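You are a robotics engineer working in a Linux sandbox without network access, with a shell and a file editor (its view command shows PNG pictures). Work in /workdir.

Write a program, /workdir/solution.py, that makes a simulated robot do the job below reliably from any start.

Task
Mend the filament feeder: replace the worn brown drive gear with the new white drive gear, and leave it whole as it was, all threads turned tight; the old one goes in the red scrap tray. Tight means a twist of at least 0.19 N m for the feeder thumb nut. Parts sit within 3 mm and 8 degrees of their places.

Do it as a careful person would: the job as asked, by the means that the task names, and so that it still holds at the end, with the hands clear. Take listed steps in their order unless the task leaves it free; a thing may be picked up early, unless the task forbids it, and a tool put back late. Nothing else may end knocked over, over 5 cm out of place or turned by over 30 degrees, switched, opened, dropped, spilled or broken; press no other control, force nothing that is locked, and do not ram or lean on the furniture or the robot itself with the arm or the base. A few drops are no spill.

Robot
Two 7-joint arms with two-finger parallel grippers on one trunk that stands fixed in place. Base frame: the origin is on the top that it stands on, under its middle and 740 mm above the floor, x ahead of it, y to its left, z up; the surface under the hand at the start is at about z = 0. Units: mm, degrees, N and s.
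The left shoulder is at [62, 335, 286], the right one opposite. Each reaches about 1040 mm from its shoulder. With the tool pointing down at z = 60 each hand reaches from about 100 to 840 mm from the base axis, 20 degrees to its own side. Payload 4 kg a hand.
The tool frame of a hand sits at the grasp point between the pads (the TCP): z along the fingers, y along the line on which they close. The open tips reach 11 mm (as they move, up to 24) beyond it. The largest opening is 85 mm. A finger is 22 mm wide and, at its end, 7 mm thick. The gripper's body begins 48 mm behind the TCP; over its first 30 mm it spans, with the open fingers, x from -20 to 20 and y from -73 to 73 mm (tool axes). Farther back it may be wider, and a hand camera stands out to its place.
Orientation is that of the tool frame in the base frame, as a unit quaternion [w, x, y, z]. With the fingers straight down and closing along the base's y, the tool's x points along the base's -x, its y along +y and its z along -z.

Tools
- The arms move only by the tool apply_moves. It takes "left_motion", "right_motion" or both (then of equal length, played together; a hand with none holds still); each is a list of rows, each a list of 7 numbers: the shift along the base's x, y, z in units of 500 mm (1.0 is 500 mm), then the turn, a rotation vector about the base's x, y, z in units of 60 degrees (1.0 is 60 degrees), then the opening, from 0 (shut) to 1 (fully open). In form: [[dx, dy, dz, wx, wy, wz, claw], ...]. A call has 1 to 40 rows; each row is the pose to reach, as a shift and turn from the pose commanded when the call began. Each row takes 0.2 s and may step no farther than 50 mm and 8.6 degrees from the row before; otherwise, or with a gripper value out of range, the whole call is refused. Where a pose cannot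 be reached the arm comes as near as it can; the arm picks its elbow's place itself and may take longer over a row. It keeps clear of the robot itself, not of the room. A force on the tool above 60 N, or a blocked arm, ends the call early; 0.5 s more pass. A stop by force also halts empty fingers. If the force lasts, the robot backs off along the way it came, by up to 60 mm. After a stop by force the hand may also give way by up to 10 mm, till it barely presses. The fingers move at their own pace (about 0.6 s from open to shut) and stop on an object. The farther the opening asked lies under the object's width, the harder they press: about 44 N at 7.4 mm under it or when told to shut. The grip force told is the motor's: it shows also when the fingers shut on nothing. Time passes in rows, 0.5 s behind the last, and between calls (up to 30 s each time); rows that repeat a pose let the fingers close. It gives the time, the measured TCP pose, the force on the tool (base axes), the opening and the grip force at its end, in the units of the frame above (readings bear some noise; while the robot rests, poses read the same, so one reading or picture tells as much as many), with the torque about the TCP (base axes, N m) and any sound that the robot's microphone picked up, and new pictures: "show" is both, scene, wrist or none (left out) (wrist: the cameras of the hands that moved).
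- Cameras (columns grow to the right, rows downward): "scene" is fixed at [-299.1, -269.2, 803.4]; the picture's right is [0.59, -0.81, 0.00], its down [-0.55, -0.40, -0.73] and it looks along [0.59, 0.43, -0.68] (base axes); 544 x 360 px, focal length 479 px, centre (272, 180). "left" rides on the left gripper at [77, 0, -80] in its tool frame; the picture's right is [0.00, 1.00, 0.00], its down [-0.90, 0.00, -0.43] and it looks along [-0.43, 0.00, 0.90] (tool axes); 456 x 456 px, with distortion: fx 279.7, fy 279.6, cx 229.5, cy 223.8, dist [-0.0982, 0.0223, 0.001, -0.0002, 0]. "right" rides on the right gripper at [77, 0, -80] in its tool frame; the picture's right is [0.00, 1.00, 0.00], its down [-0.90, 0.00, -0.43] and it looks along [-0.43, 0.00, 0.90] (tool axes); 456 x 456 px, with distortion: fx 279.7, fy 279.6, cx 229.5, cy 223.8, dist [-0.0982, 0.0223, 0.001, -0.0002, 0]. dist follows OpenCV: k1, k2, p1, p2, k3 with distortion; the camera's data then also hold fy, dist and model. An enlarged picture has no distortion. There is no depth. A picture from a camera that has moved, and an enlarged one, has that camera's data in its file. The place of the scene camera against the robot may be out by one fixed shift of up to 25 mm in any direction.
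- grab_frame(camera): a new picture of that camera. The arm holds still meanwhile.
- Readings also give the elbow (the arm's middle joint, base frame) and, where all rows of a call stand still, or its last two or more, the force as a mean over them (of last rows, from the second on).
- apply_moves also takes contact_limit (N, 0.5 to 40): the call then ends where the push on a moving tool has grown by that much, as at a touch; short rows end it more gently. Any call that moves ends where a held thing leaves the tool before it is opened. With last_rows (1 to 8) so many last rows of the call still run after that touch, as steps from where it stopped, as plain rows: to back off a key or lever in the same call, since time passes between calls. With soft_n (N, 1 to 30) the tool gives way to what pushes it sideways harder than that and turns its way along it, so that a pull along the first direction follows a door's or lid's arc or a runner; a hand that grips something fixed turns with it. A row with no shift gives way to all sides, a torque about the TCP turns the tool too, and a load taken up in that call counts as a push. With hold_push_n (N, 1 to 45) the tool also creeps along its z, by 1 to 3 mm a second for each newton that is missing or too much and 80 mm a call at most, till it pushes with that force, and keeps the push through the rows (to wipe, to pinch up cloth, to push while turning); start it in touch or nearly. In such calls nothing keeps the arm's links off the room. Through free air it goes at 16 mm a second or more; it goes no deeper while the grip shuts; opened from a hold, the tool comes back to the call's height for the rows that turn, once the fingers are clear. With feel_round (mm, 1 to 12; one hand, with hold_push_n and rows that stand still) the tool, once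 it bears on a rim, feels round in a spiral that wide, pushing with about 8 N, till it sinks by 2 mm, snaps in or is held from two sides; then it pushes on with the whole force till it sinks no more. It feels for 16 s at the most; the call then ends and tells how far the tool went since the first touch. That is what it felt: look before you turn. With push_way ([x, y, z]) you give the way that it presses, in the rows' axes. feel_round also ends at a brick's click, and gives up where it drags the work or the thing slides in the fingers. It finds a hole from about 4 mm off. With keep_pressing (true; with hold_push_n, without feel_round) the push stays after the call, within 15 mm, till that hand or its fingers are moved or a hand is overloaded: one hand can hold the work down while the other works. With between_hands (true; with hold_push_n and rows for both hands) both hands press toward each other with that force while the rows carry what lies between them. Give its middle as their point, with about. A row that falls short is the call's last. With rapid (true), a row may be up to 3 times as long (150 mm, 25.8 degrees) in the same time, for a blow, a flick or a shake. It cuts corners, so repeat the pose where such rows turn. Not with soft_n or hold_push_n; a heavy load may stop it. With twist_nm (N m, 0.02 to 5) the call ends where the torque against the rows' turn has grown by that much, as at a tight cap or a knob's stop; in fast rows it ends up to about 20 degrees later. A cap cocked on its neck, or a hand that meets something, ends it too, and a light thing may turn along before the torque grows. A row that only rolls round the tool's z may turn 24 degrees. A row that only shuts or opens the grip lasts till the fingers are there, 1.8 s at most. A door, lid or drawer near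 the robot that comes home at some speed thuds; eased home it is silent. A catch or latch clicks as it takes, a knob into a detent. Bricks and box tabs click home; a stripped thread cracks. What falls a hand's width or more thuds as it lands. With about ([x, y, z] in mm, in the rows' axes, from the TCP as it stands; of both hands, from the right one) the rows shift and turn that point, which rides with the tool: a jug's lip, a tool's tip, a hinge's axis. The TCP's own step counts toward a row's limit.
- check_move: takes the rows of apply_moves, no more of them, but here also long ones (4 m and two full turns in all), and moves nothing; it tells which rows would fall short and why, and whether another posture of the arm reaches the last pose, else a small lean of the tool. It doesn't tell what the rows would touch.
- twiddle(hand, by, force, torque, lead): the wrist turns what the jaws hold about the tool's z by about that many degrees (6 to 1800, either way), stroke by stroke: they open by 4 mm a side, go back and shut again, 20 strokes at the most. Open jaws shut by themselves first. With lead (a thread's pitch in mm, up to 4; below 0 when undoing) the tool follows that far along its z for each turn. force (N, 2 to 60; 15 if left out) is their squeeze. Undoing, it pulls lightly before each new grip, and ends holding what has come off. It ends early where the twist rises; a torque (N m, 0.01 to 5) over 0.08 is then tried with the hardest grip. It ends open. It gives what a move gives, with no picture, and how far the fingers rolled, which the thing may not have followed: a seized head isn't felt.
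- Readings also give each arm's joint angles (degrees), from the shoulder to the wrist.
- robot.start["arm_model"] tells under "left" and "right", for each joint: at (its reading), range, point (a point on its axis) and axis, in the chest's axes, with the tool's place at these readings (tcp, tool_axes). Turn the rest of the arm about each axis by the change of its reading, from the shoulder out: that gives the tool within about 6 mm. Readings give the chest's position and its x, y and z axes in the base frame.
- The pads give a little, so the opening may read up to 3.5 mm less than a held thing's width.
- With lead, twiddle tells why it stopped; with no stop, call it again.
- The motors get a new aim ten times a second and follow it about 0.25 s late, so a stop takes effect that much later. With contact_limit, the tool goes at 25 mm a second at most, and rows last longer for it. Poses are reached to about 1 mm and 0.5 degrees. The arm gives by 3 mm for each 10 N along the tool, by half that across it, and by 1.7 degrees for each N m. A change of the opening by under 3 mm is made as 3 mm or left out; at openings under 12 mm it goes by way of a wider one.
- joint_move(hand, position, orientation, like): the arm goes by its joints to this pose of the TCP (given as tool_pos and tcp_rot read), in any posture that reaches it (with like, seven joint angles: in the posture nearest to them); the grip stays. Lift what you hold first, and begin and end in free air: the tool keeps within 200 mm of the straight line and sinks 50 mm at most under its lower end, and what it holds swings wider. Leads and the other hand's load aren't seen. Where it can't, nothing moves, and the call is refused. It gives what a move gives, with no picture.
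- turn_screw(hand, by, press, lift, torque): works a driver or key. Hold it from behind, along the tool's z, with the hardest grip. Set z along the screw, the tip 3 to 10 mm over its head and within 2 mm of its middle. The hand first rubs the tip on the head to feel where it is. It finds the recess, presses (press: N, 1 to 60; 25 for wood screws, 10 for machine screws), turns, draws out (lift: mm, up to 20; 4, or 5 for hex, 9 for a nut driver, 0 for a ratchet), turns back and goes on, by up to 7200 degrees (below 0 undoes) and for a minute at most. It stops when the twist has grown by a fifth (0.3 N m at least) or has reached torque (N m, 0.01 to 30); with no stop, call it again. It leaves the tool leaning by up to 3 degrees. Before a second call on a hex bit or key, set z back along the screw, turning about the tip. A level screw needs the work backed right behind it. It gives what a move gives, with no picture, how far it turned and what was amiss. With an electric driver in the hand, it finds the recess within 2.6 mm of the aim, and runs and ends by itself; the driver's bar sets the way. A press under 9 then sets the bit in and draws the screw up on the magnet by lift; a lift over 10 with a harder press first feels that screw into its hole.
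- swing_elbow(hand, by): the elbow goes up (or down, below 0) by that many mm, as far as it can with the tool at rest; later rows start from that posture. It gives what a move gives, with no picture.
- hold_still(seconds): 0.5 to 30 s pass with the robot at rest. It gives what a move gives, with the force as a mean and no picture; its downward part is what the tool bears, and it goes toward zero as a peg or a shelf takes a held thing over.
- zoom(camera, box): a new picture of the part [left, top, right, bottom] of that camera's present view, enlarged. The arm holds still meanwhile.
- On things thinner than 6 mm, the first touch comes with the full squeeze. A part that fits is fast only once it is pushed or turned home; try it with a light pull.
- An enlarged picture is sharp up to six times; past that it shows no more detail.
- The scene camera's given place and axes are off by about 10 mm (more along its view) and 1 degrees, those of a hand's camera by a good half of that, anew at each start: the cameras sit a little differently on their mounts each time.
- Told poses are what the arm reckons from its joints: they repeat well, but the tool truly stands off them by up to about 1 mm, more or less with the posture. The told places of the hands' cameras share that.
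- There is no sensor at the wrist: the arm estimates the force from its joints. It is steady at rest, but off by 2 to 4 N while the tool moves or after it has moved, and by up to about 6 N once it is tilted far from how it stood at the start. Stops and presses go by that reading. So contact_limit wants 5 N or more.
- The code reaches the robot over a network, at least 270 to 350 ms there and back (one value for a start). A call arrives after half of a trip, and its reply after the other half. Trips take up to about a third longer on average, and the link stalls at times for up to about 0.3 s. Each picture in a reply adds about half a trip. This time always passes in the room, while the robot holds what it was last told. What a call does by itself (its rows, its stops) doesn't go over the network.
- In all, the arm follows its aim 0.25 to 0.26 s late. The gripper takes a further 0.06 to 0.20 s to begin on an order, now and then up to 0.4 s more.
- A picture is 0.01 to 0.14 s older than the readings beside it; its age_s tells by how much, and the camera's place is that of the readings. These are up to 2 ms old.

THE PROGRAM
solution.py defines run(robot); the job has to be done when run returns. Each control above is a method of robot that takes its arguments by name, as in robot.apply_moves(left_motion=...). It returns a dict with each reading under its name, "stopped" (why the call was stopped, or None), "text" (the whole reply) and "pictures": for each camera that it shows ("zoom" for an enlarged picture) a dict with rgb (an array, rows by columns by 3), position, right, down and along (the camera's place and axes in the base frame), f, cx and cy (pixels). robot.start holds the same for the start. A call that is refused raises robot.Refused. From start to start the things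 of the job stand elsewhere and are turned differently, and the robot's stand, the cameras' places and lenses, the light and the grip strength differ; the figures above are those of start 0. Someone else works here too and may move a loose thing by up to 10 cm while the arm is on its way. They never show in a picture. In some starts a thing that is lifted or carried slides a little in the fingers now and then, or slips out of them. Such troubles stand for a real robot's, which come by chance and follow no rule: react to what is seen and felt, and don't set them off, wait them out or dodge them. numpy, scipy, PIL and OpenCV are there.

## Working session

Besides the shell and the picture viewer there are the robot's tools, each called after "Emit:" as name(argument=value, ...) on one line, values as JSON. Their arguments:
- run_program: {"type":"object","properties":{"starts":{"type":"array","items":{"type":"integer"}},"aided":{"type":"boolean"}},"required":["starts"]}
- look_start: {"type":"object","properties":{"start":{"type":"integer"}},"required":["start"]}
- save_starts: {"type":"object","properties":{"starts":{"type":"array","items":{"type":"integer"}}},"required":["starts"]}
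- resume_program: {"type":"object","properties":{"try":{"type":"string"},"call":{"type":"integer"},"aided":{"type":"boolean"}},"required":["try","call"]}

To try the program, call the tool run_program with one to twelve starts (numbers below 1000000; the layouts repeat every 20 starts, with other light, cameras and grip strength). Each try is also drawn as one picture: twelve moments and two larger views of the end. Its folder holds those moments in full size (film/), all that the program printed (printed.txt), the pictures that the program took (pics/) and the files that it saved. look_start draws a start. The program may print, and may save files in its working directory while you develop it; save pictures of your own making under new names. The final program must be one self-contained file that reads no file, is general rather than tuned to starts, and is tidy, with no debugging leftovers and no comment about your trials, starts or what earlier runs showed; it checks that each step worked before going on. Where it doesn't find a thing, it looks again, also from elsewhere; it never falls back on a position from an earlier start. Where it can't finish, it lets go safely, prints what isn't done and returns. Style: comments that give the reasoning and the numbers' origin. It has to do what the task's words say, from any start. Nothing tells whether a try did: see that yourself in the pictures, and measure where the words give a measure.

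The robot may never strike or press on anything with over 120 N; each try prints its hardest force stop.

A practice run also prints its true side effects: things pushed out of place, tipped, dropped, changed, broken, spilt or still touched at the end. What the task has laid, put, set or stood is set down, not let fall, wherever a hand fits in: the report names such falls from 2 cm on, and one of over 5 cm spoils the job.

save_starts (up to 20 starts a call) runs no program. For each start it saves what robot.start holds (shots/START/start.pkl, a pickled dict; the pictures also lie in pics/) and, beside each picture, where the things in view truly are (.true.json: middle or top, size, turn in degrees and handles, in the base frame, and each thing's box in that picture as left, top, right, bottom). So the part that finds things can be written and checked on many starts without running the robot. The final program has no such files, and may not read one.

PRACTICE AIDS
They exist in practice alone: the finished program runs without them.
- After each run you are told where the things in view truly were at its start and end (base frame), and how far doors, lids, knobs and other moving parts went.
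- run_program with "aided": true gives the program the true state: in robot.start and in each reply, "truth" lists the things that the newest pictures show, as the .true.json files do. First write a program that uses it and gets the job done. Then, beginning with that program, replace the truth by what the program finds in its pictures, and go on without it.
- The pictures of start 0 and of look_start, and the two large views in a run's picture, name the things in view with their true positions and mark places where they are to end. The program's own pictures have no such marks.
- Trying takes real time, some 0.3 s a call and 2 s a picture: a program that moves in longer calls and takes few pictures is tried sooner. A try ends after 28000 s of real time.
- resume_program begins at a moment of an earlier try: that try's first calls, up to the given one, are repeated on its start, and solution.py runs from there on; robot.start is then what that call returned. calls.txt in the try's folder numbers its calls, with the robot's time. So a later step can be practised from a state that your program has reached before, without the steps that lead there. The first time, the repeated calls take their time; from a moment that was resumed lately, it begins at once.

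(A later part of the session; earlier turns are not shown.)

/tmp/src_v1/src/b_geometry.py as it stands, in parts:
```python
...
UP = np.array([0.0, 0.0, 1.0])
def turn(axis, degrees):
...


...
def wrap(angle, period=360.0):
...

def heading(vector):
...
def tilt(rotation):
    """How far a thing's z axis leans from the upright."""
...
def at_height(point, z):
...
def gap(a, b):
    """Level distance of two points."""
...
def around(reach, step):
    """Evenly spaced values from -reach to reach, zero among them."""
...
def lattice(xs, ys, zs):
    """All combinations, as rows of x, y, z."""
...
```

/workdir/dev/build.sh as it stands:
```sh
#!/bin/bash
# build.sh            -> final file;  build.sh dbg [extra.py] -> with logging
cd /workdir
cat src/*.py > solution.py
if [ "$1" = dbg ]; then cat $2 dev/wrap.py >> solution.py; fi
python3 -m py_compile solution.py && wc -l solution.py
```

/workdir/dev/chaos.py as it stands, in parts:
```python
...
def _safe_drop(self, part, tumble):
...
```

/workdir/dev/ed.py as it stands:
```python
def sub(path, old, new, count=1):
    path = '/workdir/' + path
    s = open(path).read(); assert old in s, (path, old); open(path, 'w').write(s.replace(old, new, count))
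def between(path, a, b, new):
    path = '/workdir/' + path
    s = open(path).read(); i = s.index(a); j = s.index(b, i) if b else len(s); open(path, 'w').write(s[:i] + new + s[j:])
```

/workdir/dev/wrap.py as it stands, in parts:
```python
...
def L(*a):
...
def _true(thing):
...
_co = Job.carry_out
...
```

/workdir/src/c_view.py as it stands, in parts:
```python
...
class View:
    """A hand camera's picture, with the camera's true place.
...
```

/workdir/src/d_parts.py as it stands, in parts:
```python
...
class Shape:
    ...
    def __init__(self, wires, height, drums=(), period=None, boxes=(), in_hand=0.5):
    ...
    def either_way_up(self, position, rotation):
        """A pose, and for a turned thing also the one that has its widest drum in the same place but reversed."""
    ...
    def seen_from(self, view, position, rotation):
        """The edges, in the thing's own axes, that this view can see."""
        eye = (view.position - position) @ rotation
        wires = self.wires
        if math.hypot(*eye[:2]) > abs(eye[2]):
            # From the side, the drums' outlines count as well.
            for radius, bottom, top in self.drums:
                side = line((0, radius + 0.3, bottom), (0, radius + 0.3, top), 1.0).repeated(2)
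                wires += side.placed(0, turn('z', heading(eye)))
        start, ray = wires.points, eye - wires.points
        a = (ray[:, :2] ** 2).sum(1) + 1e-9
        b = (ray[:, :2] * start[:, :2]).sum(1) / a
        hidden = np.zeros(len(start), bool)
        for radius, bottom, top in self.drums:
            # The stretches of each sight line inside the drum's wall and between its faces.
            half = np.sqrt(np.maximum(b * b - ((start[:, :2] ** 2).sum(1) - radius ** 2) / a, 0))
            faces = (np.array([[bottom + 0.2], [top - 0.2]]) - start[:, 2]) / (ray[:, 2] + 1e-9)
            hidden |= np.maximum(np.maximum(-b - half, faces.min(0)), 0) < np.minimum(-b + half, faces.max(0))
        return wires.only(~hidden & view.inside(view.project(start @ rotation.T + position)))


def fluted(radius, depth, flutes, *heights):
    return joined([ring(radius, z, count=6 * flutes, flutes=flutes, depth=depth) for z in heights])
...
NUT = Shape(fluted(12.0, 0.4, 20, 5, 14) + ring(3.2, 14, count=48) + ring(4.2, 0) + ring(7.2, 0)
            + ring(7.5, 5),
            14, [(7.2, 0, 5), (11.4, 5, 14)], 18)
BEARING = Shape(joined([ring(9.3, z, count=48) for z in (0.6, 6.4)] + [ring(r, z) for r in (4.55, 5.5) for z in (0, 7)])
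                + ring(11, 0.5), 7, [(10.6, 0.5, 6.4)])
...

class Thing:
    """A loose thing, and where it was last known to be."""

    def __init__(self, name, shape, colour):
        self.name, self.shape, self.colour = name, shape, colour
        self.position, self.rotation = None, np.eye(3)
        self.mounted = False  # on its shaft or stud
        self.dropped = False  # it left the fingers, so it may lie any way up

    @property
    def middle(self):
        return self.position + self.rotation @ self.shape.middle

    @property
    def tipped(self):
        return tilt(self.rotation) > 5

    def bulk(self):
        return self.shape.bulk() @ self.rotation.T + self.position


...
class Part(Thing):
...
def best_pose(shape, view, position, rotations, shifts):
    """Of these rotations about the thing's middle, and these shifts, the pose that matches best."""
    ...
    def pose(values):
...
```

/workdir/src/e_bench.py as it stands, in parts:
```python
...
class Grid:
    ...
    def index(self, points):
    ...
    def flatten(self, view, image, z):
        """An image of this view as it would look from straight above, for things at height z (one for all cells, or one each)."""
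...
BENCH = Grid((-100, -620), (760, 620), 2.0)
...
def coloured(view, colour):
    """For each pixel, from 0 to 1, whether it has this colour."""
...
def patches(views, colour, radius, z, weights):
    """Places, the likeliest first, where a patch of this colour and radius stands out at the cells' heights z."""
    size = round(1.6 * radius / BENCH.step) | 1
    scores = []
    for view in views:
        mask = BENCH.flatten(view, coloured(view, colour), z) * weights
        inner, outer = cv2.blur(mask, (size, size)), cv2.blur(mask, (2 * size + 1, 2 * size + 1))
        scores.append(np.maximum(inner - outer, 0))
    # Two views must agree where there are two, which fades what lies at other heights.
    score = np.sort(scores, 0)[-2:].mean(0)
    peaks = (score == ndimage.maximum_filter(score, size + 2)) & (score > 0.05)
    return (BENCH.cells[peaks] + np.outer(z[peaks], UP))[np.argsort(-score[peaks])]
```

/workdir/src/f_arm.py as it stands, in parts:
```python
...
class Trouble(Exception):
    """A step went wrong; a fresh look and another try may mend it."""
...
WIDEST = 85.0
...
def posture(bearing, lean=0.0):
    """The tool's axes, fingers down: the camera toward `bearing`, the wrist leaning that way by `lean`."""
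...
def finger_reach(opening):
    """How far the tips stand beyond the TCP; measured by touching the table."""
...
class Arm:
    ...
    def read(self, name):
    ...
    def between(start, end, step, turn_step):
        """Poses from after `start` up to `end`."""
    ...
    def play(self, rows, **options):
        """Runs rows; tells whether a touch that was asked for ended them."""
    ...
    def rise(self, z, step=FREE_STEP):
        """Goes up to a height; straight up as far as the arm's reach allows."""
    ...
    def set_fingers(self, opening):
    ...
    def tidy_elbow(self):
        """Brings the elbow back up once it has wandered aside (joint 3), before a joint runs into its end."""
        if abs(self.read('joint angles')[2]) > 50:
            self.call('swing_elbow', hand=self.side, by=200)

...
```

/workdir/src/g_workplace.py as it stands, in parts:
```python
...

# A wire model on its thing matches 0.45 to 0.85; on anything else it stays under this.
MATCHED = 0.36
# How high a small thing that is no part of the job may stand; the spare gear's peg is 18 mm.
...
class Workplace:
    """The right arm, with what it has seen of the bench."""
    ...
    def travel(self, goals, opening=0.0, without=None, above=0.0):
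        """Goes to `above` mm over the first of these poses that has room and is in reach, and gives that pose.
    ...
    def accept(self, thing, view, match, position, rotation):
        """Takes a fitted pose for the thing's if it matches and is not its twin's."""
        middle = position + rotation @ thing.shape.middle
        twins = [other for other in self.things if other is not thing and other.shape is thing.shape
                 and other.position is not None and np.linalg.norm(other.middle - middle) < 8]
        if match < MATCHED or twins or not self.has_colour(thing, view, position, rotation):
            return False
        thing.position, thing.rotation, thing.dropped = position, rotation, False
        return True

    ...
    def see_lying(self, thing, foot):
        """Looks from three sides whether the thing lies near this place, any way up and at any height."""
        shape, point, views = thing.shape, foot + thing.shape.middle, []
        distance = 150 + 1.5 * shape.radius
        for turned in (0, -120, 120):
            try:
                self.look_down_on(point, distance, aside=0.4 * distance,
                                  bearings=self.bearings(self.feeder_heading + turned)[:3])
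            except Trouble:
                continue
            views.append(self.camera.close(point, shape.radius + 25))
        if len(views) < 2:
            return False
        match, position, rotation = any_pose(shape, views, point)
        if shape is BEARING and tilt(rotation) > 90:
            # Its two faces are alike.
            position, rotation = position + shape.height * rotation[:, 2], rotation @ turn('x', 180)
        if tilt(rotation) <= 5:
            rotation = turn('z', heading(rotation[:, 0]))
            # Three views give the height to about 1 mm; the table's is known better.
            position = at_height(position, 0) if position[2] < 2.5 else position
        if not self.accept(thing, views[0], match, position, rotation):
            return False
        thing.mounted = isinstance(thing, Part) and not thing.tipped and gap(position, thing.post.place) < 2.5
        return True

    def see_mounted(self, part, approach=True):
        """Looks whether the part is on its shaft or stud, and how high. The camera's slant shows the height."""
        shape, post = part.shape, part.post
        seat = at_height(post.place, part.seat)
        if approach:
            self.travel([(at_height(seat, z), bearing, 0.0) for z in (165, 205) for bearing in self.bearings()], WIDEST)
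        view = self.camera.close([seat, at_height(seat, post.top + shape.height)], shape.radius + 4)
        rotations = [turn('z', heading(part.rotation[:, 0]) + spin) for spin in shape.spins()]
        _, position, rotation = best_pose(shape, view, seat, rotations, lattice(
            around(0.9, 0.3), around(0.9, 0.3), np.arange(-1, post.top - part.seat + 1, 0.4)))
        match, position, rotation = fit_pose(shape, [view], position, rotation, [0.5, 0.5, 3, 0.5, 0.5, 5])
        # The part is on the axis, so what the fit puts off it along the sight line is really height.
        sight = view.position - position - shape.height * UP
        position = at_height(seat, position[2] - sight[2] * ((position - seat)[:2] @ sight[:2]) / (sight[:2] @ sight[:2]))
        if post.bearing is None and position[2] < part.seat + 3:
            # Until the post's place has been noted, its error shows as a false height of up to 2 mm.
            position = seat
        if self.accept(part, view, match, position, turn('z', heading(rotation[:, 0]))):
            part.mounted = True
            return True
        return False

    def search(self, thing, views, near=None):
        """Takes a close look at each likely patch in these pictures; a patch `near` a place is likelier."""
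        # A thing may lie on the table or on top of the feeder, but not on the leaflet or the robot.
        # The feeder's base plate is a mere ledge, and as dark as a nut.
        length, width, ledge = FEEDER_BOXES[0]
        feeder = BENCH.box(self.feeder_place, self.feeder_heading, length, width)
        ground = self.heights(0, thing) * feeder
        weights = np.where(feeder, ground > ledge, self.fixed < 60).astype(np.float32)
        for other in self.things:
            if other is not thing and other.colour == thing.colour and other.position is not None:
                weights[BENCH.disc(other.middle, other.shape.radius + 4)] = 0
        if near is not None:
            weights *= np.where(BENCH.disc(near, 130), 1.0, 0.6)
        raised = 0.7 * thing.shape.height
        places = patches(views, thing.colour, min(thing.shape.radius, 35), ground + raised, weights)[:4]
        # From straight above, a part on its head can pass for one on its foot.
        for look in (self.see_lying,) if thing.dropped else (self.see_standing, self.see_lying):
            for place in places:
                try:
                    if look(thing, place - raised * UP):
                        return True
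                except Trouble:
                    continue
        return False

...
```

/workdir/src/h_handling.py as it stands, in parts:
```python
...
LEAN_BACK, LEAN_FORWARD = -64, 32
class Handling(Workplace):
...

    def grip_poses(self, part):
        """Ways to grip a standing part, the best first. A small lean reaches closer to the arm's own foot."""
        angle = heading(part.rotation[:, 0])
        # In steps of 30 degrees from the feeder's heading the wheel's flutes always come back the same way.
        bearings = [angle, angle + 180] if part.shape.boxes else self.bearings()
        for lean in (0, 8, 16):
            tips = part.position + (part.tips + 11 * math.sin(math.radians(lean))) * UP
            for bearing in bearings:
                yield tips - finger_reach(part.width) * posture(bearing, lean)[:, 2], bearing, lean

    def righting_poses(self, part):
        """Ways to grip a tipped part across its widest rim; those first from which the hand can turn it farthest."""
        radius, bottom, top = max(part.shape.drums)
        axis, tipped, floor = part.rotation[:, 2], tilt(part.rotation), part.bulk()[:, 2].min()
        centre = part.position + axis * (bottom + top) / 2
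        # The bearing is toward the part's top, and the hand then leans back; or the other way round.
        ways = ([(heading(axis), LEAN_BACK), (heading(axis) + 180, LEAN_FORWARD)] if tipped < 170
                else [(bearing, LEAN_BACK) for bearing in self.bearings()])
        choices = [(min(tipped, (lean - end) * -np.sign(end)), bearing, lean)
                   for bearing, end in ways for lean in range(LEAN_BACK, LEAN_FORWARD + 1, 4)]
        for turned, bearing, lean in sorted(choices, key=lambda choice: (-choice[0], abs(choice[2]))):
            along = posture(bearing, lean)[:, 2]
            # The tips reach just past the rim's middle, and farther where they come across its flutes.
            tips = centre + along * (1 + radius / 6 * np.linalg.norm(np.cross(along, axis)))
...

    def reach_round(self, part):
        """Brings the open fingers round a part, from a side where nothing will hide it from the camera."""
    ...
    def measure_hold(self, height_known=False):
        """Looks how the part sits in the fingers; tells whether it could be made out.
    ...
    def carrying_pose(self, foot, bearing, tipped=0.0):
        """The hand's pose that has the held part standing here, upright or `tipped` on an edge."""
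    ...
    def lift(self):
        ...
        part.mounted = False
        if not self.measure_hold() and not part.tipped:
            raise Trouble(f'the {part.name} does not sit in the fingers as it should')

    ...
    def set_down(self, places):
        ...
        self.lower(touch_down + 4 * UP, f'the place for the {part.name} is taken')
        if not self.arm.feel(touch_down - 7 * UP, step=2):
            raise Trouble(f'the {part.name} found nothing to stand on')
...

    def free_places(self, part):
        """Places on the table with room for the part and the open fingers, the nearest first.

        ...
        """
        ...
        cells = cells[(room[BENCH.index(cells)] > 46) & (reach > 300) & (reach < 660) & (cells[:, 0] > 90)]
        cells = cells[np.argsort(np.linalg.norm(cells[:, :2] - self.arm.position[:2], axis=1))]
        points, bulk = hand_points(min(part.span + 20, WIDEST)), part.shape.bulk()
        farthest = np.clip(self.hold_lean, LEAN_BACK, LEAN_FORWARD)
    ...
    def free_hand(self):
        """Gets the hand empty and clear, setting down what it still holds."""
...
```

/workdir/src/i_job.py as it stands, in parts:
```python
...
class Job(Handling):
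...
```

```bash
cd /workdir; cat > /tmp/p6.py <<'EOF'
exec(open('/workdir/dev/ed.py').read())
# far rim hidden by its own flutes
sub('src/d_parts.py', """            hidden |= np.maximum(np.maximum(-b - half, faces.min(0)), 0) < np.minimum(-b + half, faces.max(0))
""", """            hidden |= np.maximum(np.maximum(-b - half, faces.min(0)), 0) < np.minimum(-b + half, faces.max(0))
            # Flutes and teeth stand out from a drum; they hide their own far ends where the sight line runs inward.
            if self.period and radius == max(self.drums)[0] and not bottom < eye[2] < top:
                hidden |= (abs(start[:, 2] - (bottom if eye[2] > top else top)) < 1) & (b < 0)
""")
sub('src/d_parts.py', "        return tilt(self.rotation) > 5\n", "        return tilt(self.rotation) > UPRIGHT\n")
sub('src/d_parts.py', """class Thing:
""", """# Pictures give a small thing's tilt to about 6 degrees.
UPRIGHT = 8


class Thing:
""")
sub('src/g_workplace.py', "        if tilt(rotation) <= 5:", "        if tilt(rotation) <= UPRIGHT:")
sub('src/g_workplace.py', """        if shape is BEARING and tilt(rotation) > 90:
            # Its two faces are alike.
            position, rotation = position + shape.height * rotation[:, 2], rotation @ turn('x', 180)
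""", """        if shape is BEARING:
            # Its two faces are alike.
            position, rotation = min(shape.either_way_up(position, rotation), key=lambda pose: tilt(pose[1]))
""")
sub('src/g_workplace.py', """        if not self.accept(thing, views[0], match, position, rotation):
            return False""", """        # With every attitude to choose from, a wrong pose matches by 0.1 more than elsewhere.
        if not self.accept(thing, views[0], match - 0.1, position, rotation):
            return False""")
sub('src/g_workplace.py', """# A wire model on its thing matches 0.45 to 0.85; on anything else it stays under this.
MATCHED = 0.36""", """# A wire model on its thing matches 0.4 to 0.85; on anything else it stays under this.
MATCHED = 0.29""")
sub('src/g_workplace.py', """        _, position, rotation = best_pose(shape, view, seat, rotations, lattice(
            around(0.9, 0.3), around(0.9, 0.3), np.arange(-1, post.top - part.seat + 1, 0.4)))
""", """        # With the hand turned round, the arm's millimetre of error shows twice.
        shifts = lattice(around(0.6, 0.3), around(2.4, 0.3), np.arange(-1, post.top - part.seat + 1, 0.4))
        _, position, rotation = best_pose(shape, view, seat, rotations, shifts @ turn('z', self.arm.bearing).T)
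""")
sub('src/g_workplace.py', "min(thing.shape.radius, 35)", "thing.shape.radius")
sub('src/g_workplace.py', "other.shape is thing.shape\n", "other.shape is thing.shape\n")
between('src/e_bench.py', "    size = round(1.6 * radius", "    # Two views must", """    size, scores = radius / BENCH.step, []
    for view in views:
        mask = BENCH.flatten(view, coloured(view, colour), z) * weights
        # Blurred by half its radius, even an oblong has one peak, at its middle.
        inner, outer = (cv2.GaussianBlur(mask, (0, 0), share * size, borderType=cv2.BORDER_CONSTANT)
                        for share in (0.5, 1.0))
        scores.append(np.maximum(inner - outer, 0))
""")
sub('src/e_bench.py', "ndimage.maximum_filter(score, size + 2)) & (score > 0.05)", "ndimage.maximum_filter(score, round(2 * size))) & (score > 0.04)")
sub('src/f_arm.py', """        if abs(self.read('joint angles')[2]) > 50:""", """        # With joints 1 and 3 each half a turn on, the arm stands the same.
        if abs(wrap(self.read('joint angles')[2], 180)) > 50:""")
between('src/h_handling.py', "    def grip_poses", "    def righting_poses", '''    def grip_poses(self, part):
        """Ways to grip a standing part, the best first.

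        A lean, or a grip toward an oblong's end, gets closer to something tall or to the arm's own foot.
        """
        along = part.rotation[:, 0]
        # In steps of 30 degrees from the feeder's heading the wheel's flutes always come back the same way.
        bearings = [heading(along), heading(-along)] if part.shape.boxes else self.bearings()
        for lean in range(0, LEAN_FORWARD + 1, 8):
            # The tips' lower corner is 11 mm from their middle, which has to be well down on the part.
            height = part.tips + 11 * math.sin(math.radians(lean))
            for shift in (0, 35, -35) if part.shape.boxes else (0,) * (height < part.shape.height - 2):
                tips = part.position + shift * along + height * UP
                for bearing in bearings:
                    yield tips - finger_reach(part.width) * posture(bearing, lean)[:, 2], bearing, lean

''')
sub('src/h_handling.py', "touch_down - 7 * UP", "touch_down - 12 * UP")
sub('src/h_handling.py', "        if not self.measure_hold() and not part.tipped:", "        if not self.measure_hold() and not (part.tipped and part.shape.drums):")
sub('src/h_handling.py', """        cells = cells[np.argsort(np.linalg.norm(cells[:, :2] - self.arm.position[:2], axis=1))]
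""", """        # Within 130 mm of something tall the hand and its camera cannot turn every way.
        cramped = np.maximum(130 - ndimage.distance_transform_edt(self.fixed < 120) * BENCH.step, 0)
        cells = cells[np.argsort(np.linalg.norm(cells[:, :2] - self.arm.position[:2], axis=1)
                                 + 4 * cramped[BENCH.index(cells)])]
""")
sub('src/h_handling.py', "with room for the part and the open fingers, the nearest first.", "with room for the part and the open fingers, the handiest first.")
EOF
python3 /tmp/p6.py; dev/build.sh dbg; python3 dev/show.py 025_start145:436 025_start165:469 025_start142:272; python3 dev/anyset.py | tail -30 | cut -c1-600
```

```text
1830 solution.py
025_start145:436 0.32 0.4187531439531963 168 (456, 456, 3) 0.14407912342081178
025_start165:469 0.34 0.4244067357523115 168 (456, 456, 3) 0.1480410997788175
025_start142:272 0.37 0.3671094322737503 260 (456, 456, 3) 0.27406757313293834
0 024_start120 135 GEAR 3 [270.  -4.  16.] [271.0, -3.0, 18.0] 32
1 024_start121 102 GEAR 3 [292. -20.  16.] [292.0, -20.0, 16.0] 0
2 024_start123 103 GEAR 3 [400. 230.  16.] [400.0, 230.0, 16.0] 0
3 024_start126 108 GEAR 3 [110.  96.  16.] [112.0, 99.0, 18.0] 32
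4 024_start127 126 GEAR 3 [ 320. -144.   16.] [321.0, -144.0, 18.0] 32
5 024_start127 161 GEAR 3 [ 396. -172.   16.] [397.0, -172.0, 16.0] 0
6 024_start127 230 WHEEL 3 [114.   8.  10.] [113.0, 4.0, 10.0] 180
7 024_start127 309 NUT 3 [232. 288.   7.] [232.0, 288.0, 7.0] 180
8 024_start127 416 NUT 3 [234. -20. 100.] [235.0, -22.0, 86.0] 0
9 024_start129 109 GEAR 3 [340.  -2.  16.] [339.0, -2.0, 16.0] 0
10 025_start145 481 NUT 3 [252. -18.   7.] [250.0, -19.0, 7.0] 0
11 025_start145 843 NUT 3 [172. 202.   7.] [169.0, 201.0, 7.0] 0
12 025_start165 532 NUT 3 [170. 202.   7.] [171.0, 202.0, 7.0] 0
40 [('120', 108, 'G', [474, 126, 16]), ('120', 121, 'G', [392, 64, 106]), ('120', 252, 'W', [304, 190, 10]), ('120', 334, 'N', [308, 266, 7]), ('120', 353, 'N', [130, 82, 7]), ('120', 367, 'N', [182, 128, 100]), ('120', 419, 'N', [310, 264, 7]), ('120', 434, 'N', [186, 126, 100]), ('120', 451, 'N', [192, 92, 7]), ('120', 538, 'N', [294, -44, 7]), ('120', 817, 'N', [306, 260, 21]), ('120', 830, 'N', [262, 22, 7]), ('120', 905, 'N', [304, 260, 21]), ('120', 1080, 'N', [460, 116, 7]), ('120', 1163, 'N', [454, 114, 7]), ('120', 1241, 'N', [166, -132, 7]), ('120', 1956, 'N', [458, 114, 7]), ('120',
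```

```bash
cd /workdir; cat > dev/searcheval.py <<'EOF'
import pickle, glob, sys, re, numpy as np
exec(''.join(open(f).read() for f in sorted(glob.glob('/workdir/src/*.py'))))
class A: pass
def job(run,k):
    st=pickle.loads(pickle.load(open(run+'/states.pkl','rb'))[k])
    global Arm, Camera
    j=Job.__new__(Job); Workplace.__init__=lambda s,r: None; Job.__init__(j,None); j.held=None
    j.fixed,j.feeder_place,j.feeder_heading,mount,_=st['job']
    for t,(d,p) in zip(j.things,st['things']):
        t.__dict__.update(d)
        if p: t.post.__dict__.update(p)
    return j,mount
def places(j,thing,views,near=None):
    out=[]; was=thing.position; thing.position=None; thing.dropped=True
    j.see_lying=lambda t,p: out.append(p) and False
    j.search(thing,views,near); thing.position=was; return out
def wholes(run,a,b,mount):
    return [View(p['right'],mount) for n,p,t in pickle.load(open(run+'/pics.pkl','rb')) if a<=n<=b and 'right' in p]
for run in sorted(glob.glob('/workdir/runs/02[35]_*')):
    try: j,mount=job(run,1)
    except Exception as e: print(run,e); continue
    V=wholes(run,0,40,mount)[:7]; s=run[-3:]
    for t in (j.new_gear,j.tray):
        P=places(j,t,V); s+=' | %s %s'%(t.name[:5],[round(gap(p,t.position)) for p in P])
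    print(s)
for run,a,b,true in (('025_start148',180,186,(340,142)),('025_start148',240,262,(340,142)),('025_start141',184,190,(423,-192))):
    run='/workdir/runs/'+run; j,mount=job(run,4); print(run[-3:],[round(gap(p,true)) for p in places(j,j.cover,wholes(run,a,b,mount))])
for run,k,a,b,true in (('025_start145',10,439,445,(250,-19)),('025_start165',11,472,478,(171,202))):
    run='/workdir/runs/'+run; j,mount=job(run,k); print(run[-3:],[round(gap(p,true)) for p in places(j,j.nuts[11-k],wholes(run,a,b,mount),true)])
EOF
python3 dev/searcheval.py; python3 dev/anyeval.py 2>&1 | cut -c1-110 | awk '{ if ($1 !~ /^n/ || substr($5,2)+0 > 0.29) print }'
```

```text
102 | white [1, 256, 378, 238] | scrap [2]
104 | white [534, 2, 91, 484] | scrap [2]
105 | white [1, 521, 455, 387] | scrap [1]
108 | white [3, 457, 382, 491] | scrap [1]
110 | white [4, 99, 196, 182] | scrap [1]
111 | white [7, 494, 77, 493] | scrap [2]
112 | white [2, 551, 525, 92] | scrap [1]
113 | white [5, 494, 120, 627] | scrap [3]
115 | white [477, 1, 452, 110] | scrap [4]
116 | white [1, 452, 97, 294] | scrap [1]
118 | white [1, 329, 555, 287] | scrap [1]
119 | white [1, 201, 208, 568] | scrap [3]
140 | white [1, 290, 387, 152] | scrap [1]
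141 | white [3, 151, 292, 180] | scrap [5]
142 | white [1, 249, 391, 208] | scrap [2]
143 | white [2, 214, 614, 298] | scrap [1]
145 | white [2, 527, 395, 349] | scrap [2]
146 | white [4, 595, 493, 447] | scrap [3]
147 | white [2, 246, 164, 78] | scrap [3]
148 | white [452, 2, 400, 139] | scrap [0]
149 | white [2, 232, 190, 178] | scrap [2]
154 | white [3, 68, 289, 593] | scrap [1]
157 | white [1, 289, 256, 390] | scrap [1]
165 | white [2, 449, 515, 334] | scrap [3]
148 [2]
148 [3]
141 [2]
145 [2, 99, 202, 200]
165 [1, 121, 311, 210]
0 120 135 GEAR m0.54 [271.   -3.8  18.9] t32 | true ([271.0, -3.0, 18.0], 32) 1.8s
1 121 102 GEAR m0.65 [291.3 -20.4  16. ] t0 | true ([292.0, -20.0, 16.0], 0) 1.8s
2 123 103 GEAR m0.51 [398.9 231.4  15.1] t2 | true ([400.0, 230.0, 16.0], 0) 1.9s
3 126 108 GEAR m0.49 [113.   98.9  17.7] t32 | true ([112.0, 99.0, 18.0], 32) 1.8s
4 127 126 GEAR m0.57 [ 320.8 -142.6   18.5] t32 | true ([321.0, -144.0, 18.0], 32) 1.7s
5 127 161 GEAR m0.65 [ 396.7 -171.6   16.1] t0 | true ([397.0, -172.0, 16.0], 0) 1.8s
6 127 230 WHEEL m0.66 [113.1   5.4   9.7] t178 | true ([113.0, 4.0, 10.0], 180) 2.9s
7 127 309 NUT m0.48 [231.7 289.    6.9] t180 | true ([232.0, 288.0, 7.0], 180) 5.8s
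8 127 416 NUT m0.58 [234.6 -21.4  85.9] t1 | true ([235.0, -22.0, 86.0], 0) 5.6s
9 129 109 GEAR m0.61 [339.2  -2.   15.7] t0 | true ([339.0, -2.0, 16.0], 0) 1.5s
10 145 481 NUT m0.43 [251.6 -19.4   8.5] t6 | true ([250.0, -19.0, 7.0], 0) 7.0s
11 145 843 NUT m0.54 [170.9 201.4   8.9] t0 | true ([169.0, 201.0, 7.0], 0) 7.2s
12 165 532 NUT m0.59 [169.8 202.4   8.4] t0 | true ([171.0, 202.0, 7.0], 0) 7.4s
n2 120 252 WHEEL m0.66 [303.  188.7   9.6] t179 | true None 4.1s
n3 120 334 NUT m0.51 [307.9 265.6   7. ] t180 | true None 8.4s
n5 120 367 NUT m0.57 [185.4 126.9  86. ] t0 | true None 7.9s
n6 120 419 NUT m0.50 [307.9 265.7   7. ] t178 | true None 7.8s
n7 120 434 NUT m0.55 [185.3 127.1  86.2] t0 | true None 8.1s
n10 120 817 NUT m0.53 [308.1 265.7   7.5] t179 | true None 7.1s
n11 120 830 NUT m0.51 [262.6  21.6   7.1] t180 | true None 6.4s
n12 120 905 NUT m0.52 [307.8 265.4   7.2] t180 | true None 6.9s
n29 127 352 NUT m0.36 [10.6 31.2 23.3] t84 | true None 8.9s
n31 141 201 COVER m0.37 [ 422.1 -140.1    9. ] t6 | true None 1.7s
n34 141 1417 COVER m0.35 [ 420.1 -192.1    7.8] t7 | true None 1.8s
n35 141 1539 COVER m0.34 [ 420.  -192.2    8.4] t6 | true None 1.9s
n38 148 356 COVER m0.34 [338.7  87.7   7.1] t4 | true None 1.7s
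n39 148 384 COVER m0.33 [338.7  87.6   7.2] t7 | true None 1.7s
```

```bash
cd /workdir; cat dev/resume.py; python3 dev/resume.py 025_start142 9; sed -n '370,373p' runs/025_start142/calls.txt | cut -c1-200
```

```text
import sys, pickle, zlib, base64, subprocess
run, k = sys.argv[1], int(sys.argv[2])
b = pickle.load(open(f'/workdir/runs/{run}/states.pkl', 'rb'))[k]
st = pickle.loads(b); st['cam'][0]['rgb'] = st['cam'][0]['rgb'] * 0
m = pickle.load(open('/workdir/shots/0/start.pkl', 'rb'))['arm_model']
open('/tmp/extra.py', 'w').write('_RESUME = %r\n_FOOT = %r\n' % (base64.b64encode(zlib.compress(pickle.dumps(st))), {s: list(m[s]['point'][0]) for s in m if s in ('left', 'right')}) + (open(sys.argv[3]).read() if len(sys.argv) > 3 else ''))
subprocess.run(['/workdir/dev/build.sh', 'dbg', '/tmp/extra.py']); print('resume at call', st['n'])
1832 solution.py
resume at call 370
370 928.5 s zoom
371 929.2 s check_move
372 931.2 s apply_moves
373 932.6 s hold_still
```

Emit:
resume_program(try="025_start142", call=370, aided=true)

```text
start 142: the program ran to its end; ended at 1720 s after 254 calls; force stops 0; side effects: none; picture: runs/026_start142/film.png
truly, at the start (base frame, mm): new white drive gear middle [378.0, 126.0, 16.0], turned -60.0 degrees; orange gear cover middle [235.0, 200.0, 80.0], turned -90.0 degrees; feeder thumb nut middle [235.0, 272.0, 86.0], turned -90.0 degrees; feeder thumb nut middle [235.0, 128.0, 86.0], turned -90.0 degrees; yellow feed wheel middle [235.0, 220.0, 94.0], turned -90.0 degrees; worn brown drive gear middle [235.0, 180.0, 50.0], turned -90.0 degrees; red scrap tray inside top [350.0, -200.0, 4.0], turned -90.0 degrees; gear peg middle [344.0, 88.0, 9.0], turned -94.0 degrees; leaflet middle [599.0,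 253.0, 133.0], turned -97.0 degrees; red scrap tray middle [350.0, -200.0, 14.0], turned -90.0 degrees
truly, at the end (base frame, mm): new white drive gear middle [235.0, 180.0, 50.0], turned -61.0 degrees; orange gear cover middle [235.0, 200.0, 80.0], turned -90.0 degrees; feeder thumb nut middle [235.0, 272.0, 86.0], turned -115.0 degrees; feeder thumb nut middle [235.0, 128.0, 86.0], turned -105.0 degrees; yellow feed wheel middle [235.0, 220.0, 94.0], turned -102.0 degrees; worn brown drive gear middle [350.0, -201.0, 20.0], turned -91.0 degrees; red scrap tray inside top [350.0, -200.0, 4.0], turned -90.0 degrees; red scrap tray middle [350.0, -200.0, 14.0], turned -90.0 degrees; gear peg middle [344.0, 88.0, 9.0], turned -94.0 degrees
The feeder is mended and the old gear is in the scrap tray.
```

```bash
cd /workdir; sed -n '1,75p' runs/026_start142/log.txt | cut -c1-230; grep TROUBLE runs/026_start142/log.txt
```

```text
    0.0 c370 STEP 9
    0.0 c370 put_on gear cover
    0.0 c370   locate gear cover
  931.2 c372     = travel ([140.24, -15.27, 162.0] 89.95 0.00) J [72.0, 14.0, -4.0, 121.0, 2.0, 45.0, 12.0]
  932.6 c374     = accept True gear cover m0.73 mid [140.37, 20.21, 6.0] R(h89.6 t0.0) TRUE [([140.0, 21.0, 6.0], -90.0, 0)]
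  935.2 c376   = travel ([140.37, 20.21, 24.5] 89.59 0) J [76.0, 32.0, -1.0, 122.0, 2.0, 26.0, 12.0]
  938.0 c377   apply_moves {'contact_limit': 6.5} [141.4, 20.2, 29.8] w 60.3 F [0.7, -0.7, 2.3] T [-0.01, 0.15, 0.0] touch
  939.5 c378   apply_moves {'contact_limit': 6.5} [140.3, 20.3, 29.7] w 60.3 F [1.0, 0.0, 1.2] T [-0.04, 0.1, -0.02] touch
  939.5 c378   TROUBLE the fingers met something before they were round the gear cover
  939.5 c378 free_hand
  941.2 c379 put_on gear cover
  941.2 c379   locate gear cover
  943.3 c381     = travel ([140.92, -15.38, 162.0] 89.95 0.00) J [72.0, 14.0, -3.0, 121.0, 1.0, 45.0, 14.0]
  944.7 c383     = accept True gear cover m0.72 mid [85.79, 25.22, 6.0] R(h89.5 t0.0) TRUE [([85.0, 26.0, 6.0], -91.0, 0)]
  944.7 c384   check: right hand would fall short: row 4, 5 (row 4: the arm would meet the other arm; short by 10.0 mm and 0.0 degrees; no clear posture reaches the last pose from he
  953.7 c390   = travel ([86.2, 69.57, 26.99] 89.46 24) J [84.0, 48.0, -4.0, 89.0, 4.0, 66.0, -1.0]
  960.0 c394   = measure_hold True gear cover [0.59] mid [-32.56, 0.0, 37.19] lean 23.6 w 40.0 F 41 m0 2.22 TRUEHOLD [-31.2, -1.1, 36.6] tilt 0
  960.0 c394   = grip post [235.36, 198.57, 0.0]
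  960.0 c394   lift
  963.4 c397     = measure_hold True gear cover [0.59] mid [-32.58, 0.0, 37.15] lean 23.8 w 40.0 F 41 m0 1.99 TRUEHOLD [-31.5, -0.1, 36.3] tilt 1
  963.4 c397   slide_on gear cover
  969.0 c400     check: right hand would fall short: row 3, 4 (row 3: joint 6 at its end (1 is at the shoulder); short by 20.0 mm and 2.0 degrees; another posture of the arm reaches th
  981.0 c405     = travel ([235.36, 153.74, 100.85] -90.00 23.80) J [74.0, 28.0, 14.0, 112.0, -44.0, 25.0, -115.0]
  982.4 c407     = measure_hold True gear cover [0.58] mid [-32.49, 0.0, 37.35] lean 23.8 w 40.0 F 40 m0 2.99 TRUEHOLD [-31.9, -0.2, 37.0] tilt 0
  982.4 c407     TROUBLE the gear cover has slid too far in the fingers
  982.4 c407 free_hand
  984.9 c408   set_down .
  997.8 c414     = travel ([180.04, 14.85, 33.03] 89.95 23.85) J [68.0, 46.0, -12.0, 98.0, 15.0, 62.0, 2.0]
  999.1 c416     = measure_hold True gear cover [0.17, 0.4] mid [-30.41, 0.0, 42.01] lean 30.9 w 40.0 F 41 m0 1.99 TRUEHOLD [-28.9, 0.0, 40.6] tilt 6
 1004.4 c419     apply_moves {'contact_limit': 6.5} [179.8, 17.6, 27.0] w 40.0 F [-0.2, 1.6, 1.2] T [-0.35, -0.08, 0.13] touch
 1007.7 c421 put_on gear cover
 1007.7 c421   locate gear cover
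 1012.8 c425     = travel ([180.35, -65.64, 162.0] 89.95 0.00) J [47.0, 12.0, -21.0, 126.0, 7.0, 44.0, 17.0]
 1014.1 c427     = accept True gear cover m0.73 mid [180.28, -29.45, 6.0] R(h90.1 t0.0) TRUE [([180.0, -28.0, 6.0], -90.0, 0)]
 1016.7 c429   = travel ([180.28, -29.45, 24.5] 90.06 0) J [58.0, 31.0, -14.0, 128.0, 18.0, 23.0, 4.0]
 1022.9 c433   = measure_hold True gear cover [0.72] mid [-0.08, 0.0, 19.4] lean -0.1 w 40.0 F 41 m0 1.63 TRUEHOLD [1.4, -0.4, 19.4] tilt 0
 1022.9 c433   = grip post [235.36, 198.57, 0.0]
 1022.9 c433   lift
 1026.3 c436     = measure_hold True gear cover [0.71] mid [-0.08, 0.0, 19.16] lean 0.1 w 40.0 F 40 m0 1.67 TRUEHOLD [0.7, 0.3, 19.3] tilt 0
 1026.3 c436   slide_on gear cover
 1033.3 c439     = travel ([235.36, 198.65, 99.16] 90.00 0.00) J [63.0, 43.0, -17.0, 76.0, 14.0, 62.0, 8.0]
 1034.7 c441     = measure_hold True gear cover [0.68] mid [-0.08, -0.0, 19.11] lean 0.3 w 40.0 F 40 m0 1.53 TRUEHOLD [1.0, 0.1, 19.0] tilt 1
 1041.4 c444     apply_moves {'contact_limit': 6.5} [235.2, 198.5, 99.3] w 40.0 F [-0.5, 0.3, 1.1] T [-0.16, -0.02, 0.08] touch
 1041.4 c444   = slide_on foot [235.34, 198.44, 74.19]
 1045.3 c447   = travel ([235.36, 198.57, 165.0] 89.95 0.00) J [62.0, 42.0, -17.0, 74.0, 13.0, 66.0, 9.0]
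 1046.7 c449   = accept True gear cover m0.65 mid [235.36, 198.57, 80.15] R(h90.0 t0.0) TRUE [([235.0, 200.0, 80.0], -90.0, 0)]
 1046.7 c449 STEP 10
 1046.7 c449 put_on thumb nut by the gear
 1046.7 c449   locate thumb nut by the gear
 1050.1 c451     = travel ([240.53, -36.93, 124.0] 89.95 0.00) J [43.0, 22.0, -20.0, 120.0, 11.0, 39.0, 20.0]
 1051.7 c453     = accept True thumb nut by the gear m0.51 mid [240.19, 39.32, 7.0] R(h107.3 t0.0) TRUE [([120.0, 141.0, 7.0], -91.0, 0), ([240.0, 40.0, 7.0], -93.0, 0)]
 1055.6 c455   = travel ([240.19, 39.32, 28.0] 89.95 0) J [53.0, 37.0, -15.0, 112.0, 16.0, 33.0, 11.0]
 1061.1 c459   = measure_hold True thumb nut by the gear [0.58] mid [-0.19, 0.0, 20.8] lean -0.8 w 24.8 F 41 m0 1.79 TRUEHOLD [0.9, -0.4, 20.8] tilt 0
 1061.1 c459   = grip post [235.22, 127.15, 0.0]
 1061.1 c459   lift
 1064.7 c462     = measure_hold True thumb nut by the gear [0.62] mid [-0.19, 0.0, 20.98] lean -0.4 w 24.8 F 41 m0 1.78 TRUEHOLD [0.8, -0.4, 20.8] tilt 0
 1064.7 c462   slide_on thumb nut by the gear
 1069.5 c465     = travel ([235.22, 127.47, 113.48] 90.00 0.00) J [58.0, 37.0, -18.0, 92.0, 14.0, 53.0, 10.0]
 1070.9 c467     = measure_hold True thumb nut by the gear [0.66] mid [-0.19, 0.0, 20.74] lean -0.3 w 24.8 F 41 m0 1.78 TRUEHOLD [1.1, 0.1, 20.6] tilt 0
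 1077.2 c471     apply_moves {'contact_limit': 6.5} [235.3, 127.2, 112.3] w 24.8 F [-0.1, -0.5, 1.4] T [-0.01, -0.01, 0.01] touch
 1077.2 c471   = slide_on foot [235.26, 126.86, 84.57]
 1139.7 c472   twiddle {'hand': 'right', 'by': 900, 'force': 15, 'lead': 1.0, 'torque': 0.3} [235.0, 127.6, 111.0] w 37.7 F [-1.1, 0.2, 0.5] T [-0.12, -0.22, -0.01] ['fingers rolled: 900.0']
 1142.5 c475   = accept True thumb nut by the gear m0.66 mid [235.22, 127.15, 89.92] R(h122.5 t0.0) TRUE [([120.0, 141.0, 7.0], -91.0, 0), ([235.0, 128.0, 89.0], 84.0, 0)]
 1215.9 c477   twiddle {'hand': 'right', 'by': 900, 'force': 15, 'lead': 1.0, 'torque': 0.3} [234.7, 127.9, 109.7] w 37.7 F [-0.7, 0.1, 0.1] T [-0.14, -0.13, 0.06] ['fingers rolled: 900.0']
 1218.8 c480   = accept True thumb nut by the gear m0.65 mid [235.22, 127.15, 87.41] R(h136.7 t0.0) TRUE [([120.0, 141.0, 7.0], -91.0, 0), ([235.0, 128.0, 87.0], -100.0, 0)]
 1260.6 c482   twiddle {'hand': 'right', 'by': 900, 'force': 15, 'lead': 1.0, 'torque': 0.3} [234.4, 128.1, 108.2] w 37.4 F [0.0, 0.3, 0.0] T [-0.17, 0.03, 0.03] ['fingers rolled: 351.0', 'stopped: the twist at the wrist rose to t
 1263.7 c485   = accept True thumb nut by the gear m0.66 mid [235.22, 127.15, 85.74] R(h139.2 t0.0) TRUE [([120.0, 141.0, 7.0], -91.0, 0), ([235.0, 128.0, 86.0], -97.0, 0)]
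 1287.7 c489   twiddle {'hand': 'right', 'by': 90, 'force': 60, 'lead': 1.0, 'torque': 0.45} [234.8, 127.5, 106.6] w 36.3 F [-0.3, -0.3, -0.2] T [-0.04, -0.1, 0.06] ['fingers rolled: 90.0']
 1290.5 c492   = accept True thumb nut by the gear m0.54 mid [235.22, 127.15, 86.48] R(h150.0 t0.0) TRUE [([120.0, 141.0, 7.0], -91.0, 0), ([235.0, 128.0, 86.0], -104.0, 0)]
 1315.2 c495   twiddle {'hand': 'right', 'by': 900, 'force': 15, 'lead': 1.0, 'torque': 0.3} [235.0, 127.4, 107.7] w 36.3 F [0.3, 1.2, 0.3] T [-0.19, -0.05, 0.02] ['fingers rolled: 1.0', 'stopped: the twist at the wrist rose to th
 1318.1 c498   = accept True thumb nut by the gear m0.68 mid [235.22, 127.15, 85.62] R(h149.8 t0.0) TRUE [([120.0, 141.0, 7.0], -91.0, 0), ([235.0, 128.0, 86.0], -105.0, 0)]
 1328.3 c500   twiddle {'hand': 'right', 'by': 90, 'force': 60, 'lead': 1.0, 'torque': 0.45} [235.4, 126.8, 106.5] w 37.7 F [-0.4, -0.5, 0.0] T [-0.03, -0.13, 0.02] ['fingers rolled: 90.0']
 1331.2 c503   = accept True thumb nut by the gear m0.67 mid [235.22, 127.15, 86.21] R(h148.8 t0.0) TRUE [([120.0, 141.0, 7.0], -91.0, 0), ([235.0, 128.0, 86.0], -106.0, 0)]
 1340.3 c508   = travel ([235.22, 127.15, 165.0] 89.95 0.00) J [56.0, 34.0, -20.0, 90.0, 13.0, 59.0, 10.0]
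 1341.7 c510   = accept True thumb nut by the gear m0.65 mid [235.22, 127.15, 86.43] R(h148.7 t0.0) TRUE [([120.0, 141.0, 7.0], -91.0, 0), ([235.0, 128.0, 86.0], -106.0, 0)]
  939.5 c378   TROUBLE the fingers met something before they were round the gear cover
  982.4 c407     TROUBLE the gear cover has slid too far in the fingers
```

```bash
cd /workdir; grep -l -i "breakaway\|twist_nm" dev/*.py; grep -n -i -A22 "def breakaway" dev/*.py | head -50; grep -h "^ *[0-9]* .* apply_moves" runs/026_start142/calls.txt | tail -1; nproc; uptime
```

```text
624 1719.6 s apply_moves
2
 01:50:24 up 13:12,  0 users,  load average: 0.00, 0.00, 0.05
```

```bash
cd /workdir; cat > dev/torque.py <<'EOF'

# ---- dev only: how much twist undoes each nut at the end ----
def _sweep(arm):
    out = []
    for k in range(14):
        arm.play([[0, 0, 0, 0, 0, 0.4 / 60, arm.opening / WIDEST]] * 4)
        out.append(float(arm.read('wrist_torque')[2]))
    return np.array(out)
def _breakaway(self, nut):
    self.reach_round(nut); arm = self.arm
    free = _sweep(arm); arm.set_fingers(0); held = _sweep(arm)
    L('BREAKAWAY', nut.name, 'peak %.2f' % (np.median(free[4:]) - held).max(), 'grip %.0f' % arm.read('grasp_force'), 'free', free.round(2).tolist(), 'held', held.round(2).tolist())
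    arm.set_fingers(45); self.see_mounted(nut, approach=False); arm.rise(150)
_steps0 = Job.steps
Job.steps = lambda self: _steps0(self) + [('torque', lambda n: _breakaway(self, n), (n,)) for n in self.nuts]
EOF
cat > /tmp/p7.py <<'EOF'
exec(open('/workdir/dev/ed.py').read())
between('src/i_job.py', "    def slide_on(self, part):", "        # The shafts' chamfers", '''    def check_square(self, part):
        """The hand makes up for a swing and for some sliding, but a nut has to turn about the tool's own axis."""
        lean, offset = (3, 2.5) if part.shape is NUT else (20, 15)
        if abs(self.hold_lean) > lean or abs(self.hold_position[0]) > offset:
            raise Trouble(f'the {part.name} sits askew in the fingers')

    def slide_on(self, part):
        """Lowers the held part onto its post until a light push takes it no farther."""
        post, rest = part.post, at_height(part.post.place, part.rest)
        first = self.feeder_heading if post.bearing is None else post.bearing
        bearings = [first, first + 180] if part.shape.boxes else self.bearings(first)
        self.check_square(part)
        _, bearing, _ = self.travel([self.carrying_pose(rest, bearing) for bearing in bearings],
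                                    above=post.top - part.rest + 12)
        if not self.measure_hold():
            raise Trouble(f'the {part.name} has slid too far in the fingers')
        self.check_square(part)
''')
EOF
python3 /tmp/p7.py; dev/build.sh dbg dev/chaos.py
```

```text
1868 solution.py
```

```bash
cd /workdir; python3 - <<'EOF'
exec(open('/workdir/dev/ed.py').read())
between('dev/chaos.py', "def _steps(self):", None, '''def _trial(self, part, tumble):
    _safe_drop(self, part, tumble); t0 = _S['clock']; _S['deadline'] = t0 + 450
    try: _co(self, self.take_off, (part,)); ok = 'OK'
    except Trouble as t: ok = 'FAILED %s' % t
    _S['deadline'] = 1e9
    L('RESULT', part.name, 'tumble' if tumble else 'edge', ok, '%.0fs' % (_S['clock'] - t0), _true(part))
    if ok != 'OK':
        self.free_hand(); part.lost = True
def _maybe(self, part, tumble):
    if not getattr(part, 'lost', False) and _S['clock'] < 1700: _trial(self, part, tumble)
_locate0 = Job.locate
def _locate(self, thing):
    if _S['clock'] > _S.get('deadline', 1e9): raise Trouble('deadline')
    return _locate0(self, thing)
Job.locate = _locate
def _steps(self):
    global _rng
    _rng = np.random.default_rng(int(self.arm.reading['pictures']['right']['rgb'].sum()))
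    S = [('ready', self.get_ready, ())]
    drop = lambda p, t: [('drop', lambda: _maybe(self, p, t), ())]
    for p in (self.wheel, *self.nuts, self.cover, self.bearing):
        S += [('off', self.take_off, (p,))]
    S += drop(self.wheel, 1) + drop(self.nuts[0], 1) + drop(self.bearing, 1)
    for p in (self.nuts[1], self.wheel, self.bearing, self.new_gear, self.cover): S += drop(p, 0)
    return S
Job.steps = _steps
''')
EOF
dev/build.sh dbg dev/chaos.py
```

```text
1882 solution.py
```

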